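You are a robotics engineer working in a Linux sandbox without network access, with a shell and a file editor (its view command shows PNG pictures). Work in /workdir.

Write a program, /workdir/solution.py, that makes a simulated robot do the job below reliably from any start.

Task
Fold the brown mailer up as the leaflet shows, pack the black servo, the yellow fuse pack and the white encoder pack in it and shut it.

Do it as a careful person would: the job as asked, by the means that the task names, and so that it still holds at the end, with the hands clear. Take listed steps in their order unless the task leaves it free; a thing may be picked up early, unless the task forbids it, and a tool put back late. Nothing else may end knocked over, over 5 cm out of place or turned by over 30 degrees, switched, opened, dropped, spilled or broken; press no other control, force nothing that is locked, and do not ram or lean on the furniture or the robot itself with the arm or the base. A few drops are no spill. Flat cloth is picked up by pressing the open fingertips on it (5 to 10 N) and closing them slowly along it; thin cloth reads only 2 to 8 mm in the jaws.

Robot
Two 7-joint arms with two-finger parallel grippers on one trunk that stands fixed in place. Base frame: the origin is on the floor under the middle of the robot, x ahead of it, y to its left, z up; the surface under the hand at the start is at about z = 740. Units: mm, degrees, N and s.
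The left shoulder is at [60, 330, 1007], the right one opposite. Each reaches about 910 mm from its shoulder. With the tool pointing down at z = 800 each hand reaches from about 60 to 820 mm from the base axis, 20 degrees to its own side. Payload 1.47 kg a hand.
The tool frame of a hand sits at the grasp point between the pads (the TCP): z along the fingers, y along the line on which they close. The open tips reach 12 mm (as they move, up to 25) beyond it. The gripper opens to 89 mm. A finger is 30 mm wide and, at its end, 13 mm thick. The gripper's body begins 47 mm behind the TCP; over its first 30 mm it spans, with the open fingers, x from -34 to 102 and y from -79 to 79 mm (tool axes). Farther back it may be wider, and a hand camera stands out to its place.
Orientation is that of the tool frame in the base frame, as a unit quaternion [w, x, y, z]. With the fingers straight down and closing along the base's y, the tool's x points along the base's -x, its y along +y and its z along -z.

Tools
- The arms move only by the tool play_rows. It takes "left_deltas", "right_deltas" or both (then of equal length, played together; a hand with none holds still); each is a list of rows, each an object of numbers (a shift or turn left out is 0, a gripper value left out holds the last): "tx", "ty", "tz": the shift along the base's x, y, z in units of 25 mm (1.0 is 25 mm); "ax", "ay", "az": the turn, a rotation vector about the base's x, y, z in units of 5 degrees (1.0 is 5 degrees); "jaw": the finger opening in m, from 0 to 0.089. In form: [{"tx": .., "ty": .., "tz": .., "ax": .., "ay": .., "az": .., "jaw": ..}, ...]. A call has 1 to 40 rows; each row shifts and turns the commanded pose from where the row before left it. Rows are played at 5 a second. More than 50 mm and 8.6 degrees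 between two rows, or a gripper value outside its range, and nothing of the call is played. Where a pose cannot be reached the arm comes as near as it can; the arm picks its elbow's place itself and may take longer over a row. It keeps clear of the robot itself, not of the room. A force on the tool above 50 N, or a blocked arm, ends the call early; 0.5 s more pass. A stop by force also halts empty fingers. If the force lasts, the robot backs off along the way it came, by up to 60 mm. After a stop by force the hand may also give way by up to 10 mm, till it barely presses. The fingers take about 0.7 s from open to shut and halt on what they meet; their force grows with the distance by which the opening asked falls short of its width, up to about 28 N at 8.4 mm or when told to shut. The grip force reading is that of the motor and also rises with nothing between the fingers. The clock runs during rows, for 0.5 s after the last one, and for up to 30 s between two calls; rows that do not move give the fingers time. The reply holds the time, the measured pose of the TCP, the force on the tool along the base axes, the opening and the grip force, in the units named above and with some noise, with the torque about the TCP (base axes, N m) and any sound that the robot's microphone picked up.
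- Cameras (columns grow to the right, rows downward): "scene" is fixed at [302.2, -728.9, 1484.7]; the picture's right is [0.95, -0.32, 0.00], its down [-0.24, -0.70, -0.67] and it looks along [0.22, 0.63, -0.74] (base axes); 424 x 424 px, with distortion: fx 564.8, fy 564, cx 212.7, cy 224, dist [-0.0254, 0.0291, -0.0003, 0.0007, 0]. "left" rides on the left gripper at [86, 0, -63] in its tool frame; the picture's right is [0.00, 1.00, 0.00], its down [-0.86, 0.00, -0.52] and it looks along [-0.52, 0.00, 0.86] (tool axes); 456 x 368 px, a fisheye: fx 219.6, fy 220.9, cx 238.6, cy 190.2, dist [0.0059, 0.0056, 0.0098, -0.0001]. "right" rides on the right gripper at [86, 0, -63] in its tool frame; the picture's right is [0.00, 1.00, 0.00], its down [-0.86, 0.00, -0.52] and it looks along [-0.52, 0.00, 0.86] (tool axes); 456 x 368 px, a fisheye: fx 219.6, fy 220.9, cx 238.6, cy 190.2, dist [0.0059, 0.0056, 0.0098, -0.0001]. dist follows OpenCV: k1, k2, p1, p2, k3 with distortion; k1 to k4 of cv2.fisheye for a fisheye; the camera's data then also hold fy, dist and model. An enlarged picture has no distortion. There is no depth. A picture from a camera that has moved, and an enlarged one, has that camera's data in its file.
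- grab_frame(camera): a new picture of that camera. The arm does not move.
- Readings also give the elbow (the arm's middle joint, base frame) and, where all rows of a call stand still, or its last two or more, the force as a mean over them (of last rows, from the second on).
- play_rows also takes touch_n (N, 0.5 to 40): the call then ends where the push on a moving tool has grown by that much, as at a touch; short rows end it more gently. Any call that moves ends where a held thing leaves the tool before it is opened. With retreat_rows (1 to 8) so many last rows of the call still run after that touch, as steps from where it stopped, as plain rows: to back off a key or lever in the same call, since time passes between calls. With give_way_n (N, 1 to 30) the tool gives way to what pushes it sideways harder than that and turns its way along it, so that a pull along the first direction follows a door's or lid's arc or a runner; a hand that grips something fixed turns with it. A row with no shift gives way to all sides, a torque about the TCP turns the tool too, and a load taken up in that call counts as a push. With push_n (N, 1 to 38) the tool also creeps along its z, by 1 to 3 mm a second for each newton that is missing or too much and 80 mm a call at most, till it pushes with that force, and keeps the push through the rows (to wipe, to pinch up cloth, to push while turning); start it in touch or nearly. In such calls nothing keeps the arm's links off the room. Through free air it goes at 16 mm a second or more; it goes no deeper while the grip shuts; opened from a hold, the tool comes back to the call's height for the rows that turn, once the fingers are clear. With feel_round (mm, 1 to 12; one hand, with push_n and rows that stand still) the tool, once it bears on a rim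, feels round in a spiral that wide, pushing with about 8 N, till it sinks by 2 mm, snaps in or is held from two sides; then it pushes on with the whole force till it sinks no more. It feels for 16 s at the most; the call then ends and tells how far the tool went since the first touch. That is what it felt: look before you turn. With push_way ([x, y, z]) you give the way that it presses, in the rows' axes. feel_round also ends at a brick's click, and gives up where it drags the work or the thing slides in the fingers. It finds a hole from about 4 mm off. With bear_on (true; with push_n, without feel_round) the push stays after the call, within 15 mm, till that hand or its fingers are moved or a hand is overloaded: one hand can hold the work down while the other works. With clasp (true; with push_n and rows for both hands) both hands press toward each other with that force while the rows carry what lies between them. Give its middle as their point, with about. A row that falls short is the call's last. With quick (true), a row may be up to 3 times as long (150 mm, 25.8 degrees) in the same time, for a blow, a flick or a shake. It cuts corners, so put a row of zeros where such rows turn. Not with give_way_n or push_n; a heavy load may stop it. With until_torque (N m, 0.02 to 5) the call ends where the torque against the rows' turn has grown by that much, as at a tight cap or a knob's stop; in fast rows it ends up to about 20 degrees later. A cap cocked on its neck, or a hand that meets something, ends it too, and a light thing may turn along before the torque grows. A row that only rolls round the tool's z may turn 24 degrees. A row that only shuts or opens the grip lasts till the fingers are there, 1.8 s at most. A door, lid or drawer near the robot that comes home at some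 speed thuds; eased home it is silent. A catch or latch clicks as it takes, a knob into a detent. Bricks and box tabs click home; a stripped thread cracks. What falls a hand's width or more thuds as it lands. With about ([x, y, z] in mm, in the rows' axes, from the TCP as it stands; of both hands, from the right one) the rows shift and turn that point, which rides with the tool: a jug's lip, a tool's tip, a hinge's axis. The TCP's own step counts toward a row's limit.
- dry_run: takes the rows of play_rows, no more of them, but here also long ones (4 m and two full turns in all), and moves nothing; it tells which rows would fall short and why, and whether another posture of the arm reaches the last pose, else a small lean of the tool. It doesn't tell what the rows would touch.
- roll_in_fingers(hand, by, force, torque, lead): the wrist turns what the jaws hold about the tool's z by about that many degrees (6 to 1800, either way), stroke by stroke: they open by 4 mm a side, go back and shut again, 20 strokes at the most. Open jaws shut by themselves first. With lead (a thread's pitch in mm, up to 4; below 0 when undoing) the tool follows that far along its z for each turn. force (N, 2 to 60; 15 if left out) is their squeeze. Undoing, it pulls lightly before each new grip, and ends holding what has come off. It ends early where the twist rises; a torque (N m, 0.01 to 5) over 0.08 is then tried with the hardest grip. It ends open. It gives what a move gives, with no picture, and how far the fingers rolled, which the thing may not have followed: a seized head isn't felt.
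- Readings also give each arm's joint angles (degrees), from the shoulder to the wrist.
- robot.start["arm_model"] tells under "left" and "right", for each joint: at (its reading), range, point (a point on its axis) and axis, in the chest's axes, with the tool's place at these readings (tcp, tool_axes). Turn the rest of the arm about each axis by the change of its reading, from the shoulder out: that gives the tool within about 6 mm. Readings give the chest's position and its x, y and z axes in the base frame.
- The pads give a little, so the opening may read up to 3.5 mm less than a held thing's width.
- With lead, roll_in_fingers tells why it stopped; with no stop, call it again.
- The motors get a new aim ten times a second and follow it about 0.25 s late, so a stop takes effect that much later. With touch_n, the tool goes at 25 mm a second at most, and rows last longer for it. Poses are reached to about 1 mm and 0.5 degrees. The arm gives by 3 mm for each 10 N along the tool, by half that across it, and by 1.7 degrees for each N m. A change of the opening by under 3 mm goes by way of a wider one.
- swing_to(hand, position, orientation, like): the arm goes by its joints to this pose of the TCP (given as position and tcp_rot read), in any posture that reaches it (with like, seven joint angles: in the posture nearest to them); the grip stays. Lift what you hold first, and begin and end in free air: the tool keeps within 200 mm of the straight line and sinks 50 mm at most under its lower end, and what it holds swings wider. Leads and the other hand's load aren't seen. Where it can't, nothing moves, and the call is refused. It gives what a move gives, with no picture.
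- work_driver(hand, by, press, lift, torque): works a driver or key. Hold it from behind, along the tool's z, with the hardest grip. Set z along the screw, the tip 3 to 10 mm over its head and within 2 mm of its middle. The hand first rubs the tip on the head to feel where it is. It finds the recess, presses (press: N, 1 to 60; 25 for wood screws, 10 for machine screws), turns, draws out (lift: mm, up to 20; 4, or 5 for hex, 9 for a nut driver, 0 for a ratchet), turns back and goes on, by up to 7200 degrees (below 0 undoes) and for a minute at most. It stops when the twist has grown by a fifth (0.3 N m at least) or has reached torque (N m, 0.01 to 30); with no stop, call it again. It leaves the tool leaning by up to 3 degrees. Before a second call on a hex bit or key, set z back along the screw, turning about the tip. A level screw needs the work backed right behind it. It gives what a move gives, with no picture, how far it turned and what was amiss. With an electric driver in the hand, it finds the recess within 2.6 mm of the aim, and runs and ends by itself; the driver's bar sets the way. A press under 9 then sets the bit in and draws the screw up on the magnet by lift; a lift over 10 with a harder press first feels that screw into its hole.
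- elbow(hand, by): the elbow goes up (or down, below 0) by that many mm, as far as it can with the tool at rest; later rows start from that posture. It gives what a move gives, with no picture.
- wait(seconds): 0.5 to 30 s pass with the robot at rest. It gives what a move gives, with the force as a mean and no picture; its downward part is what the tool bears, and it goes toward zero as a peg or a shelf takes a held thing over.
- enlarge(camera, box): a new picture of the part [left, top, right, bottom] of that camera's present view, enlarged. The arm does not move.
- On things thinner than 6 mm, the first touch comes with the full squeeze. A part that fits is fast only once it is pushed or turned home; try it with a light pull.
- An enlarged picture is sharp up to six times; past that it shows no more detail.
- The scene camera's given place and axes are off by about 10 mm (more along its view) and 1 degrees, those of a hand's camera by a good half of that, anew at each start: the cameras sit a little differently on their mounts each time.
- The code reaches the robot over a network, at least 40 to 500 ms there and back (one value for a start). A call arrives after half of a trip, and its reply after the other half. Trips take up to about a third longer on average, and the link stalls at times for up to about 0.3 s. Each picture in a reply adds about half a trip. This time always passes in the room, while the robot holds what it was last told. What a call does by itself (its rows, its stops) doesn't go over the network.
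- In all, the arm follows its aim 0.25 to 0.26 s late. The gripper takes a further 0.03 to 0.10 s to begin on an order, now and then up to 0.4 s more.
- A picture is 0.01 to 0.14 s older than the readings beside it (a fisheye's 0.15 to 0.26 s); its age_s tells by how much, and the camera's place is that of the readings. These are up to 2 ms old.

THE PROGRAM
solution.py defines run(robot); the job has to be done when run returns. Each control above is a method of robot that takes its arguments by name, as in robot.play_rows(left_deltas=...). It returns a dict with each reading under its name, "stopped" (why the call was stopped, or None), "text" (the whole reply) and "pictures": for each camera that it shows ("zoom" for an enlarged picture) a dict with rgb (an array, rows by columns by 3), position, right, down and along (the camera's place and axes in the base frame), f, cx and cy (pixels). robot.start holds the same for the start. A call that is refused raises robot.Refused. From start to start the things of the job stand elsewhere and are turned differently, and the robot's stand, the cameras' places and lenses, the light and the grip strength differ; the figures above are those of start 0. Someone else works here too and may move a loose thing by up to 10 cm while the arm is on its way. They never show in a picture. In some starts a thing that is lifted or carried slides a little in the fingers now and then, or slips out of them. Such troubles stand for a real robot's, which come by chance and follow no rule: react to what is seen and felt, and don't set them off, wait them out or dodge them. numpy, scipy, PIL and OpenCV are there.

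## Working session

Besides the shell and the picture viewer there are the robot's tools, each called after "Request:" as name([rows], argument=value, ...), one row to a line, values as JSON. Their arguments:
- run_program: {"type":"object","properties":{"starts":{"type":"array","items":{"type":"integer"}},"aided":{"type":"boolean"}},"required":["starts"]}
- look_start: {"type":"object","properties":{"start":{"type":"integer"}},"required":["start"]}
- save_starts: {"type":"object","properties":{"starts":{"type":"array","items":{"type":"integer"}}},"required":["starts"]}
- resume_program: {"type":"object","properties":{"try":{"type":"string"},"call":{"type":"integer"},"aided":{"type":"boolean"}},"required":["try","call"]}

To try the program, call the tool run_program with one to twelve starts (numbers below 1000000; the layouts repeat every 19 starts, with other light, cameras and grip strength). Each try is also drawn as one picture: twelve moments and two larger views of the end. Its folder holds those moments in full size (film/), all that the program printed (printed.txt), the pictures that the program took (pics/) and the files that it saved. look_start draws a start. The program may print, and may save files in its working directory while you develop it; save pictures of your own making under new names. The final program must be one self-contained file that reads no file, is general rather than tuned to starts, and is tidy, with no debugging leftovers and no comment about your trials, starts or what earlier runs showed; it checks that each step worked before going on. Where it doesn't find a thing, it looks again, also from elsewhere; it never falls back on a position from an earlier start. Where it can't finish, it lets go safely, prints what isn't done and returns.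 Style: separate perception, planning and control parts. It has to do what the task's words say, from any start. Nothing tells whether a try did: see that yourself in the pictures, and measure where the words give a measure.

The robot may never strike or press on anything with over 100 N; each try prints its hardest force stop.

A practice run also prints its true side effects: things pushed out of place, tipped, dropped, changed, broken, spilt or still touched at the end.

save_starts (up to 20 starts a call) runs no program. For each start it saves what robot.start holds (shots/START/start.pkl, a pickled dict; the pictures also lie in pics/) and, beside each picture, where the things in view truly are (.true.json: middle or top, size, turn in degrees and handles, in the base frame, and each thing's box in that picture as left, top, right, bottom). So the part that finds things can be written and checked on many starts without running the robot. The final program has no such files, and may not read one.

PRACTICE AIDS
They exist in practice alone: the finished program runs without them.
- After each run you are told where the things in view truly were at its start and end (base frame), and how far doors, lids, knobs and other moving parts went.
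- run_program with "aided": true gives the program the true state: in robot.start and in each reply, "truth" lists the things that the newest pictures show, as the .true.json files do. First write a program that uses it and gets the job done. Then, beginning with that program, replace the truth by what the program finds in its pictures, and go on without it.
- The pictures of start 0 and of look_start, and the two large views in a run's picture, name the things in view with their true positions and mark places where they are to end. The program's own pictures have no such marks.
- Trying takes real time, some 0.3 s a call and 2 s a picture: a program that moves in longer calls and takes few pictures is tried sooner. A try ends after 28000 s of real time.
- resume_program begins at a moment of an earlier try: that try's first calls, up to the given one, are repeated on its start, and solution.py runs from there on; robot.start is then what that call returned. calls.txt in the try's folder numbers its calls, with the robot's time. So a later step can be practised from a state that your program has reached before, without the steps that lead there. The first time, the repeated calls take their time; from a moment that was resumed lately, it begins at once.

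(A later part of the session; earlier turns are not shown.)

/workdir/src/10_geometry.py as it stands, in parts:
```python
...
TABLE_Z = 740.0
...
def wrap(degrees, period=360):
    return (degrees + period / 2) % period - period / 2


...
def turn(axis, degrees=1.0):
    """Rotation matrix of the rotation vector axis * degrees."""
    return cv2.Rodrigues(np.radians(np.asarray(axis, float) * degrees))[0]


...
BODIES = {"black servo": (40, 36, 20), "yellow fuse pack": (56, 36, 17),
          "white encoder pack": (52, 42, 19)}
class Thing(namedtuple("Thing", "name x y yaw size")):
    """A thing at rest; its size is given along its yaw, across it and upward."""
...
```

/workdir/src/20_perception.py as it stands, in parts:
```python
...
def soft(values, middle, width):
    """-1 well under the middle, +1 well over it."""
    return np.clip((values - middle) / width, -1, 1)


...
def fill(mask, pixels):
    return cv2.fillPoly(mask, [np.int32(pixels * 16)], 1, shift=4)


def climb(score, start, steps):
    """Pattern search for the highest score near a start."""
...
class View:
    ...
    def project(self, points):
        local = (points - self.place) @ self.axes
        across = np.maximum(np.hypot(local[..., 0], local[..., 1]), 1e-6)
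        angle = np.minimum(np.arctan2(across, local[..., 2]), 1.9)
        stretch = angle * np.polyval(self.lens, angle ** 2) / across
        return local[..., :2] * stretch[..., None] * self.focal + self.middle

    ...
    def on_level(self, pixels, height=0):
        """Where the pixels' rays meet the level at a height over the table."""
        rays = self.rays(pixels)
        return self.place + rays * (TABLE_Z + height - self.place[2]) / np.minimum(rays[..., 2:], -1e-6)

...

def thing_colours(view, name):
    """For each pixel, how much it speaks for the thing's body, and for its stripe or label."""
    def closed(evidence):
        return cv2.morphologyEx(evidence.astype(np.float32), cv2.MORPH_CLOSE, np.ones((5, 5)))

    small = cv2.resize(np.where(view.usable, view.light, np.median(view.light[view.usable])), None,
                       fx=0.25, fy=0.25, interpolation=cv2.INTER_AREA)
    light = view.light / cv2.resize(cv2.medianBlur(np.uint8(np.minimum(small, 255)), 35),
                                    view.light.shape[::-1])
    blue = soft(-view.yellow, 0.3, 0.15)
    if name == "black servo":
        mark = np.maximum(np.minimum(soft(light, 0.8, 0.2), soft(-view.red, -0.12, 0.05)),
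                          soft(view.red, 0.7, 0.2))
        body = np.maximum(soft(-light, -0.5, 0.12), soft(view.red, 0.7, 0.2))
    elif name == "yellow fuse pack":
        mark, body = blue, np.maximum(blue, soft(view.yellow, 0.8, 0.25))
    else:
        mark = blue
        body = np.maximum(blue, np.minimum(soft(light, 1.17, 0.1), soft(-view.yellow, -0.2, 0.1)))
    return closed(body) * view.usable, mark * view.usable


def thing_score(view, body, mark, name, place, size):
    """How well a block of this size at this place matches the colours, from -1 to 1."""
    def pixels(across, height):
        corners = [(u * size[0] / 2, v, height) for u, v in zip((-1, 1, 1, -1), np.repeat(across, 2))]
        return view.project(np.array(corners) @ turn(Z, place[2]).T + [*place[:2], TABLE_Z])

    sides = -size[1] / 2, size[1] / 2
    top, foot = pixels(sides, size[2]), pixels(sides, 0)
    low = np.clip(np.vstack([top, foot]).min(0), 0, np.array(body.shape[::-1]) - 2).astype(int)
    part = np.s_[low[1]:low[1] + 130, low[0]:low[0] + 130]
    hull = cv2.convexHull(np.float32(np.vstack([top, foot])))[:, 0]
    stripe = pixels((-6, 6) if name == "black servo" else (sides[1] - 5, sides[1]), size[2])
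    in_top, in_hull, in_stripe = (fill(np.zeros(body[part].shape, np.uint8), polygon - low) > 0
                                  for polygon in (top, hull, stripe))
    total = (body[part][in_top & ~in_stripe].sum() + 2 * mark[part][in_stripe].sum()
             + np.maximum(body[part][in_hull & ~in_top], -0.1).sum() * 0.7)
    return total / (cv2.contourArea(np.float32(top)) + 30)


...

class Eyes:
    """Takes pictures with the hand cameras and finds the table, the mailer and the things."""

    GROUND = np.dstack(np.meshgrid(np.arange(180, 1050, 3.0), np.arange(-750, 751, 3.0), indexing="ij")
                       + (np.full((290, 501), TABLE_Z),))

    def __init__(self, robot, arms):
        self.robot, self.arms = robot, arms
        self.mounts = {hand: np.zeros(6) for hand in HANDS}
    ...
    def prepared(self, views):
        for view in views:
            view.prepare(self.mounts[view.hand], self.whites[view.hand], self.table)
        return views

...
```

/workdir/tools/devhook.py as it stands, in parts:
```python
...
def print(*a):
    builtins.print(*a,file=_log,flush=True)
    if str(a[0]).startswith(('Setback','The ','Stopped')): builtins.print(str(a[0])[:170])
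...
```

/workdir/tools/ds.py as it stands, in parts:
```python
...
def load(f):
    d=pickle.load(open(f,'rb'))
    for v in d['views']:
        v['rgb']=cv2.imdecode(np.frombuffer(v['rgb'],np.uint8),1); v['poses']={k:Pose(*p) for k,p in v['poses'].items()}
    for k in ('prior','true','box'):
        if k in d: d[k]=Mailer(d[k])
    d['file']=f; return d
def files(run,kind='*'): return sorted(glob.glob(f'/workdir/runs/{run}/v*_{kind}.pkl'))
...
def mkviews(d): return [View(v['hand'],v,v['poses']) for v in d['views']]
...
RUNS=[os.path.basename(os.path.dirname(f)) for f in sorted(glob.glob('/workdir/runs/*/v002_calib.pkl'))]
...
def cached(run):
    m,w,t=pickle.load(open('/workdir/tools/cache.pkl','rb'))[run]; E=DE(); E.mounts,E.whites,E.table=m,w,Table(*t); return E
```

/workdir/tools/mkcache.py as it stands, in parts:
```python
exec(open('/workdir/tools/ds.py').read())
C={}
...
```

View /tmp/a.png

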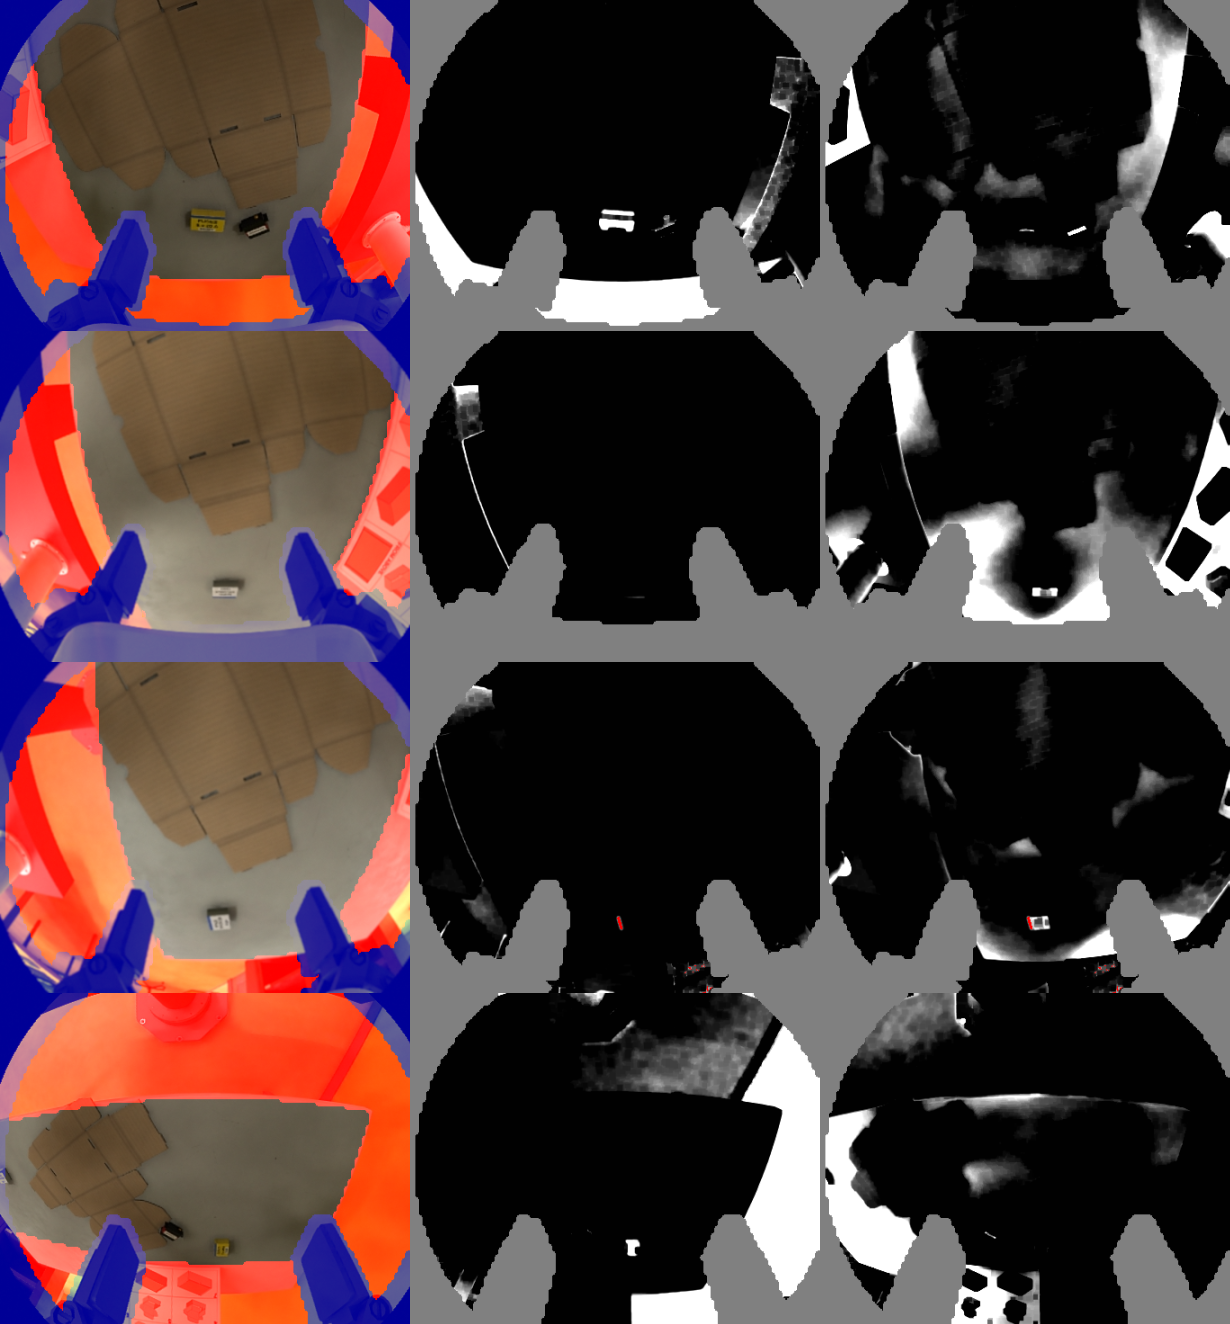

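```bash
cd /workdir && python3 - <<'EOF'
F='/workdir/src/20_perception.py'
s=open(F).read()
a=s.index('def thing_colours'); b=s.index('class Eyes')
s=s[:a]+'''def thing_colours(view, name):
    """For each pixel, how much it speaks for the thing's body, and for a label on it."""
    def shaped(image, how, millimetres):
        size = int(millimetres * view.focal[0] / (view.place[2] - TABLE_Z) / 2) * 2 + 1
        return cv2.morphologyEx(image.astype(np.float32), how, np.ones((size, size), np.uint8))

    lit = shaped(view.light, cv2.MORPH_CLOSE, 8)
    blue, scarlet = soft(-view.yellow, 0.2, 0.12), soft(view.red, 0.7, 0.2)
    light = view.light / shaped(view.light * view.usable * view.on_table + 1, cv2.MORPH_CLOSE, 75)
    label = np.maximum(soft(light, 0.65, 0.15), scarlet)
    if name == "black servo":
        body = np.maximum(soft(-light, -0.45, 0.12), scarlet)
    elif name == "yellow fuse pack":
        body = np.maximum(blue, np.minimum(soft(view.yellow - view.red, 0.45, 0.2), soft(view.red, 0, 0.04)))
    else:
        grey = view.usable & view.on_table & (view.red < 0.1) & (light > 0.4)
        around = shaped(np.where(grey, lit, 999), cv2.MORPH_OPEN, 80)
        body = np.maximum(blue, np.minimum(soft(lit / around, 1.17, 0.12), soft(-view.yellow, -0.2, 0.1)))
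    return shaped(body, cv2.MORPH_CLOSE, 9) * view.usable, label * view.usable


def thing_score(view, body, label, name, place, size):
    """How well a block of this size at this place matches the colours; about 1 at best."""
    def pixels(length, width, height):
        corners = np.array([(-1, -1, 1), (1, -1, 1), (1, 1, 1), (-1, 1, 1)]) * [length / 2, width / 2, height]
        return view.project(corners @ turn(Z, place[2]).T + [*place[:2], TABLE_Z])

    def hull(margin):
        corners = [pixels(size[0] + margin, size[1] + margin, height) for height in (0, size[2])]
        return cv2.convexHull(np.float32(np.vstack(corners)))[:, 0]

    top, wide = pixels(*size), hull(12)
    low = np.clip(wide.min(0), 0, np.array(body.shape[::-1]) - 2).astype(int)
    high = np.clip(wide.max(0), low + 2, 2000).astype(int)
    body, label = (image[low[1]:high[1] + 1, low[0]:high[0] + 1] for image in (body, label))
    in_top, in_hull, in_wide, in_label = (fill(np.zeros(body.shape, np.uint8), polygon - low) > 0
                                          for polygon in (top, hull(0), wide, pixels(size[0], 10, size[2])))
    if name == "black servo":
        body = np.where(in_label, label * 1.5, body)
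    total = (body[in_top].sum() + 0.5 * np.maximum(body[in_hull & ~in_top], -0.1).sum()
             - np.maximum(body[in_wide & ~in_hull], 0).sum())
    return total / (in_top.sum() / 2 + cv2.contourArea(np.float32(top)) / 2 + 30)


def thing_matches(view, name, sizes):
    """Fits the thing to each blob of its colours on the table."""
    body, label = thing_colours(view, name)
    blobs = cv2.morphologyEx(np.uint8((body > 0) & view.on_table), cv2.MORPH_OPEN, np.ones((3, 3)))
    _, _, stats, middles = cv2.connectedComponentsWithStats(blobs)
    for k, size in itertools.product(1 + np.argsort(-stats[1:, cv2.CC_STAT_AREA])[:5], sizes):
        def score(place):
            return thing_score(view, body, label, name, place, size)

        spot = view.on_level(middles[k], size[2] * 0.7)
        starts = sorted(((*spot[:2], yaw) for yaw in range(0, 180, 15)), key=score)[-3:]
        value, place = max(climb(score, start, [5, 5, 8]) for start in starts)
        yield value, np.linalg.norm(spot - view.place), Thing(name, *place, size)


'''+s[b:]
open(F,'w').write(s)
EOF
cat > /tmp/t3.py <<'EOF'
exec(open('/workdir/tools/ds.py').read())
def rep(V,n,tt):
    M=[(float(a),d,t) for v in V for a,d,t in thing_matches(v,n,[BODIES[n]])]
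    ok=[m for m in M if np.hypot(m[2].x-tt['centre'][0],m[2].y-tt['centre'][1])<30]; bad=[m for m in M if m not in ok]
    if not ok: return (0,max([m[0] for m in bad]+[-1]),99,99,99)
    a,d,t=max(ok,key=lambda m:min(m[0],0.9)-m[1]/2000); return (a,max([m[0] for m in bad]+[-1]),t.x-tt['centre'][0],t.y-tt['centre'][1],wrap(t.yaw-tt['yaw'],180))
R={}
for run in RUNS:
    if run[:3]=='050' and run.replace('050','052') in RUNS and sys.argv[1:]!=['all']: continue
    E=cached(run); d=load(files(run,'calib')[0]); V=E.prepared(mkviews(d))
    for n in BODIES:
        if n in d['all']: R.setdefault(('survey',n),[]).append((rep(V,n,d['all'][n]),run))
    for f in files(run,'thing'):
        d=load(f); n=d['name']
        if n in d['T']: R.setdefault(('close',n),[]).append((rep(E.prepared(mkviews(d)),n,d['T'][n]),run+f[-14:-10]))
for k,L in sorted(R.items()):
    A=np.array([l[0] for l in L]); print(k,len(A),'score min/med %.2f %.2f'%(A[:,0].min(),np.median(A[:,0])),'false max %.2f'%A[:,1].max(),'err med',np.median(abs(A[:,2:]),0).round(1),'max',abs(A[:,2:]).max(0).round(1))
    for r,n in [l for l in L if l[0][0]<0.55 or l[0][1]>0.4 or k[0]=='close' and (np.hypot(*l[0][2:4])>5 or abs(l[0][4])>6)][:6]: print('    ',n,np.round(r,2))
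EOF
python3 /tmp/t3.py
```

```text
('close', 'black servo') 49 score min/med 0.76 0.93 false max 0.51 err med [3.1 3.  1. ] max [10.8  6.7  5. ]
     048_start0v005 [ 0.99  0.41 -1.77  1.99  0.  ]
     048_start0v044 [ 0.97  0.4  -5.62  0.48  0.  ]
     048_start0v046 [ 0.89  0.38 -9.21 -0.38  1.  ]
     050_start11v004 [ 0.93  0.15  3.63  6.66 -1.  ]
     050_start11v030 [ 0.95 -0.07 -4.63  5.4   1.  ]
     050_start11v031 [ 0.98 -0.3  -3.94  4.12  0.  ]
('close', 'white encoder pack') 23 score min/med 0.83 0.95 false max 0.96 err med [1.3 0.6 1. ] max [2.4 2.2 3. ]
     048_start0v010 [0.95 0.68 1.27 0.31 1.  ]
     048_start0v011 [ 0.93  0.49  1.38 -1.41  2.  ]
     050_start11v037 [ 0.91  0.64 -1.69  1.11 -1.  ]
     052_start2v034 [ 1.    0.63 -1.25 -0.33  0.  ]
     052_start2v035 [ 0.93  0.72  1.17 -1.82  0.  ]
     052_start3v046 [ 0.83  0.45 -1.35  0.16 -1.  ]
('close', 'yellow fuse pack') 40 score min/med -0.02 0.98 false max 1.19 err med [1.1 1.2 0.5] max [16.8 12.5 20. ]
     048_start0v048 [1.03 0.83 0.48 1.44 0.  ]
     050_start11v033 [ 0.94  0.7   0.79  2.49 -1.  ]
     050_start11v034 [ 0.95  0.65 -2.83  1.05  0.  ]
     050_start5v035 [ 1.09  0.87 -1.64 -1.37  0.  ]
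     052_start16v038 [ 1.03  0.86  1.4   1.1  -2.  ]
     052_start18v039 [ 0.92  0.68 -0.07  1.11  0.  ]
('survey', 'black servo') 11 score min/med 0.84 1.00 false max 0.31 err med [2.9 3.8 1. ] max [5.7 5.7 7. ]
('survey', 'white encoder pack') 11 score min/med 0.54 0.73 false max 1.07 err med [1.8 1.2 2. ] max [4.3 5.6 3. ]
     048_start0 [ 0.87  0.55  1.84 -0.61  2.  ]
     050_start1 [0.83 1.04 0.52 0.86 0.  ]
     050_start11 [ 0.78  1.01 -3.33  0.83  0.  ]
     050_start5 [ 0.63  0.61  1.3  -2.69 -3.  ]
     052_start15 [ 0.54  0.58  0.92  0.38 -1.  ]
     052_start16 [ 0.56  1.07 -1.34 -1.49  0.  ]
('survey', 'yellow fuse pack') 11 score min/med 0.63 0.95 false max 0.01 err med [1.5 4.5 1. ] max [5.3 5.7 5. ]
```

```bash
cd /workdir; ls -la . src tools; wc -l src/*.py; cat src/00* src/10_geometry.py
```

```text
.:
total 104
drwxr-xr-x 10 agent agent  4096 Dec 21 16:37 .
drwxr-xr-x 22 root  root   4096 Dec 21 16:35 ..
drwxr-xr-x  2 agent agent  4096 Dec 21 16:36 old
drwxr-xr-x  2 agent agent  4096 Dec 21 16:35 pics
drwxr-xr-x 73 agent agent  4096 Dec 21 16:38 runs
drwxr-xr-x 21 agent agent  4096 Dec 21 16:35 shots
-rw-r--r--  1 agent agent 62228 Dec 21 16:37 solution.py
drwxr-xr-x  2 agent agent  4096 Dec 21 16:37 src
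drwxr-xr-x  3 agent agent  4096 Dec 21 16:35 start0
drwxr-xr-x  2 agent agent  4096 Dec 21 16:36 tmp
drwxr-xr-x  2 agent agent  4096 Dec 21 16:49 tools

src:
total 96
drwxr-xr-x  2 agent agent  4096 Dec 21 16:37 .
drwxr-xr-x 10 agent agent  4096 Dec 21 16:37 ..
-rw-r--r--  1 agent agent 10729 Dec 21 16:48 10_geometry.py
-rw-r--r--  1 agent agent 21781 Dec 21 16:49 20_perception.py
-rw-r--r--  1 agent agent 13064 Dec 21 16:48 30_planning.py
-rw-r--r--  1 agent agent  8038 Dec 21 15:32 40_control.py
-rw-r--r--  1 agent agent 25256 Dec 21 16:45 50_job.py

tools:
total 80
drwxr-xr-x  2 agent agent 4096 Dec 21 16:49 .
drwxr-xr-x 10 agent agent 4096 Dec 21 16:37 ..
-rw-r--r--  1 agent agent 6055 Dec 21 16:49 cache.pkl
-rw-r--r--  1 agent agent 5109 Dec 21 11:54 chk.py
-rw-r--r--  1 agent agent 1679 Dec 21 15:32 devhook.py
-rw-r--r--  1 agent agent 2641 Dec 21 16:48 ds.py
-rw-r--r--  1 agent agent   32 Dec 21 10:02 last.sh
-rw-r--r--  1 agent agent 6068 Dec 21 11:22 lib0.py
-rw-r--r--  1 agent agent 3519 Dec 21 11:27 lib1.py
-rw-r--r--  1 agent agent  276 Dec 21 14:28 mk.sh
-rw-r--r--  1 agent agent  243 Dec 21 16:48 mkcache.py
-rw-r--r--  1 agent agent 5794 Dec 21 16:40 mock.py
-rw-r--r--  1 agent agent  396 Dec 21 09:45 mont.py
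-rw-r--r--  1 agent agent  534 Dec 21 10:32 rect.py
-rw-r--r--  1 agent agent  811 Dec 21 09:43 summ.py
-rw-r--r--  1 agent agent 3320 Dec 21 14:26 truthhook.py
  287 src/10_geometry.py
  439 src/20_perception.py
  315 src/30_planning.py
  170 src/40_control.py
  549 src/50_job.py
 1760 total
"""Folds a roll-end mailer from its flat blank, packs three things in it and shuts it.

Units are mm, degrees and N. The mailer's frame has its origin on the table under the middle
of the base panel, with u toward the lid, v to the left and z up.
"""
import itertools
from collections import namedtuple

import cv2
import numpy as np
from scipy.ndimage import median_filter
from scipy.spatial.transform import Rotation


# =============================================================================================
# Geometry and models
# =============================================================================================

X, Y, Z = np.eye(3)
TABLE_Z = 740.0
HANDS = ("left", "right")
SIDE = {"left": 1, "right": -1}
OTHER = {"left": "right", "right": "left"}


class Setback(Exception):
    """A step went wrong in a way that another attempt may mend."""


class Unfinished(Exception):
    """The job can't be carried on."""


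def sin(degrees):
    return np.sin(np.radians(degrees))


def cos(degrees):
    return np.cos(np.radians(degrees))


def tan(degrees):
    return np.tan(np.radians(degrees))


def wrap(degrees, period=360):
    return (degrees + period / 2) % period - period / 2


def ramp(x, keys, values):
    return float(np.interp(x, keys, values))


def unit(vector):
    vector = np.asarray(vector, float)
    return vector / np.linalg.norm(vector, axis=-1, keepdims=True)


def turn(axis, degrees=1.0):
    """Rotation matrix of the rotation vector axis * degrees."""
    return cv2.Rodrigues(np.radians(np.asarray(axis, float) * degrees))[0]


def rotation_vector(matrix):
    return Rotation.from_matrix(matrix).as_rotvec(degrees=True)


def frame(z, x):
    """Right-handed axes with the given z and with x as near to the given one as can be."""
    z = unit(z)
    x = unit(np.asarray(x, float) - z * (z @ x))
    return np.column_stack([x, np.cross(z, x), z])


class Pose(namedtuple("Pose", "p R jaw")):
    """Place and axes of a tool, and the opening of its fingers (None: as it is)."""

    def moved(self, *shift):
        return self._replace(p=self.p + np.ravel(shift))

    def backed(self, distance):
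        return self.moved(-self.R[:, 2] * distance)

    def opened(self, jaw):
        return self._replace(jaw=jaw)

    def turned(self, rotation, about):
        return Pose(about + rotation @ (self.p - about), rotation @ self.R, self.jaw)


# ---- The hands

def camera_way(hand, heading):
    """Where a hand's camera stands: 0 toward the robot, 90 toward the other arm."""
    return np.array([-cos(heading), -SIDE[hand] * sin(heading), 0.0])


def hand_axes(hand, heading=0, ahead=0, outward=0):
    """Axes of a hand that points down, its wrist leaning ahead and to its own side."""
    return frame([-tan(ahead), -SIDE[hand] * tan(outward), -1], camera_way(hand, heading))


def split_axes(hand, R):
    """The lean (a level rotation vector) and the heading that make up a hand's axes."""
    axis = np.cross(-Z, R[:, 2])
    size = np.linalg.norm(axis)
    lean = axis / max(size, 1e-9) * np.degrees(np.arctan2(size, -R[2, 2]))
    x = turn(lean).T @ R[:, 0]
    return lean, np.degrees(np.arctan2(-SIDE[hand] * x[1], -x[0]))


def shoulder_way(hand, point):
    """How far a point lies from the hand's shoulder, seen from above, and at what inward angle."""
    x, y = point[0] - 60, 330 - SIDE[hand] * point[1]
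    return np.hypot(x, y), np.degrees(np.arctan2(y, x))


def least_heading(hand, point):
    """The heading at which the wrist's last joint nears its end; it has 330 degrees from there."""
    return 12 - shoulder_way(hand, point)[1]


def wound(hand, pose):
    """The pose's heading, as counted within the wrist's range."""
    low = least_heading(hand, pose.p) - 15
    return (split_axes(hand, pose.R)[1] - low) % 360 + low


def tip_reach(jaw):
    """How far the fingertips reach beyond the TCP."""
    return ramp(jaw, [0, 15, 30, 45, 60, 75, 89], [24.3, 25.2, 25.0, 23.7, 21.0, 17.3, 12.2])


def tips_at(point, R, jaw=0):
    """The pose that has the point midway between the fingertips."""
    return Pose(np.asarray(point, float) - R[:, 2] * tip_reach(jaw), R, jaw)


def touching(point, R, way, jaw=0):
    """The pose whose foremost fingertip corner, seen along the way, is at the point."""
    corner = np.clip((R.T @ way)[:2] / 0.1, -1, 1) * [15, 6.5 + jaw / 2]
    return tips_at(point - R[:, :2] @ corner, R, jaw)


def hand_blocks(jaw):
    """Corners (low, high) of blocks in the tool frame that enclose a hand."""
    tip, half = tip_reach(jaw), jaw / 2
    finger = [((-15, half, tip - 38), (15, half + 6.5, tip)),
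              ((-8, half + 6.5, tip - 48), (8, half + 13, tip - 9)),
              ((-12, half + 2, tip - 68), (12, half + 30, tip - 48)),
              ((-6, 50, -88), (6, 86, -44))]
    body = [((-20, -50, -78), (28, 50, -48)), ((-56, -45, -152), (37, 45, -78)),
            ((-45, -45, -300), (45, 45, -152)), ((36, -15, -125), (102, 15, -60))]
    blocks = np.array(finger + list(np.array(finger) * [1, -1, 1]) + body, float)
    return blocks.min(axis=1), blocks.max(axis=1)


# ---- The mailer

CARD = 2.8
HEEL = np.array([56.0, 0, 0])
Panel = namedtuple("Panel", "parent hinge axis outline")


def blank_panels():
    """The panels of the flat blank, each with the crease about which it folds up."""
    def both_halves(half):
        return half + [(u, -v) for u, v in reversed(half)]

    panels = {
        "base": Panel(None, (0, 0), Y, both_halves([(-56, 88), (56, 88)])),
        "front wall": Panel("base", (-56, 0), Y, both_halves(
            [(-108, 0.1), (-111.2, 7.8), (-119, 11), (-119, 85), (-56, 85)])),
        "back wall": Panel("base", (56, 0), -Y, both_halves([(56, 85), (119, 85)])),
        "lid": Panel("back wall", (119, 0), -Y, both_halves([(119, 77), (229, 77)])),
        "tuck flap": Panel("lid", (229, 0), -Y, both_halves(
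            [(229, 72.3), (266, 72.3), (273.7, 70.8), (280.1, 66.4), (284.5, 60), (286, 52.3)]))}
    ear = [(117, 85), (115.3, 112), (101, 137), (62.5, 137), (59.3, 134), (59.3, 85)]
    inner = [(54, 158.5), (51, 219), (41, 219), (40, 222.5), (20, 222.5), (19, 219)]
    for hand, s in SIDE.items():
        for name, parent, hinge, outline in (
                ("front ear", "front wall", 85, [(-u, v) for u, v in ear]),
                ("back ear", "back wall", 85, ear),
                ("outer wall", "base", 88, [(-58, 88), (58, 88), (58, 151.5), (-58, 151.5)]),
                ("wall top", f"{hand} outer wall", 151.5,
                 [(-55, 151.5), (55, 151.5), (55, 158.5), (-55, 158.5)]),
                ("inner wall", f"{hand} wall top", 158.5,
                 inner + [(-u, v) for u, v in reversed(inner)]),
                ("lid wing", "lid", 77, [(122, 77), (124, 88), (131, 99), (142, 111), (156, 122),
                                         (169, 130.5), (204, 130.5), (222.5, 77)])):
            panels[f"{hand} {name}"] = Panel(parent, (0, hinge * s), X * s,
                                             [(u, v * s) for u, v in outline])
    return panels


def outline_points(outline, spacing):
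    """Points along a closed outline, at the card's middle depth, and the outward normal of each."""
    corners = np.array([(u, v, CARD / 2) for u, v in outline])
    sides = np.roll(corners, -1, axis=0) - corners
    winding = np.sign(np.cross(corners, sides)[:, 2].sum())
    points, normals = [], []
    for corner, side in zip(corners, sides):
        count = int(np.linalg.norm(side) / spacing + 0.5)
        points += [corner + side * (k + 0.5) / count for k in range(count)]
        normals += [unit(np.cross(side, Z)) * winding for _ in range(count)]
    return np.array(points), np.array(normals)


def rim_points(outline, spacing):
    """The corners of an outline and points between them, at the card's middle depth."""
    corners = np.array([(u, v, CARD / 2) for u, v in outline])
    return np.vstack([np.linspace(a, b, int(np.linalg.norm(b - a) / spacing) + 1, endpoint=False)
                      for a, b in zip(corners, np.roll(corners, -1, axis=0))])


PANELS = blank_panels()
SPRINGY = ["front wall", "back wall", "lid", "tuck flap"] + [
    f"{hand} {name}" for hand in HANDS for name in ("front ear", "back ear", "lid wing")]
PANEL_POINTS = {name: outline_points(panel.outline, 10)[0] for name, panel in PANELS.items()}


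class Mailer(dict):
    """State of the mailer: x, y, yaw, each crease's angle, and whether it has rocked onto its lid."""

    def __missing__(self, key):
        return 0.0

    def but(self, changes):
        return Mailer({**self, **changes})

    @property
    def origin(self):
        return np.array([self["x"], self["y"], TABLE_Z])

    @property
    def axes(self):
        return turn(Z, self["yaw"])

    @property
    def rock(self):
        return turn(Y, self["rocked"] * self["back wall"])

    def toward(self, other, share):
        return self.but({key: self[key] + (other[key] - self[key]) * share for key in ("x", "y", "yaw")})

    def near(self, other, distance, degrees, sideways=None):
        return (abs(self["x"] - other["x"]) < distance and abs(self["yaw"] - other["yaw"]) < degrees
                and abs(self["y"] - other["y"]) < (sideways or distance))

    def folds(self):
        """For each panel, the rotation and shift from the flat blank to the mailer's frame."""
        found = {}
        for name, panel in PANELS.items():
            R, t = found.get(panel.parent, (np.eye(3), np.zeros(3)))
            hinge, fold = np.array([*panel.hinge, CARD / 2]), turn(panel.axis, self[name])
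            found[name] = R @ fold, R @ (hinge - fold @ hinge) + t
        return found

    def spot(self, name, u, v, depth=0.0):
        """A point of a panel, at a depth from its outside, and the panel's axes."""
        R, t = self.folds()[name]
        return R @ [u, v, depth] + t, R

    def placed(self):
        """For each panel, the rotation and shift from the flat blank to the base frame."""
        axes, origin = self.axes @ self.rock, self.origin + self.axes @ (HEEL - self.rock @ HEEL)
        return {name: (axes @ R, axes @ t + origin) for name, (R, t) in self.folds().items()}

    def to_base(self, pose):
        return Pose(self.origin + self.axes @ pose.p, self.axes @ pose.R, pose.jaw)

    def from_base(self, point):
        return self.axes.T @ (point - self.origin)


# ---- The things to pack

BODIES = {"black servo": (40, 36, 20), "yellow fuse pack": (56, 36, 17),
          "white encoder pack": (52, 42, 19)}


class Thing(namedtuple("Thing", "name x y yaw size")):
    """A thing at rest; its size is given along its yaw, across it and upward."""

    @property
    def foot(self):
        return np.array([self.x, self.y, TABLE_Z])cat: 'src/00*': No such file or directory
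```

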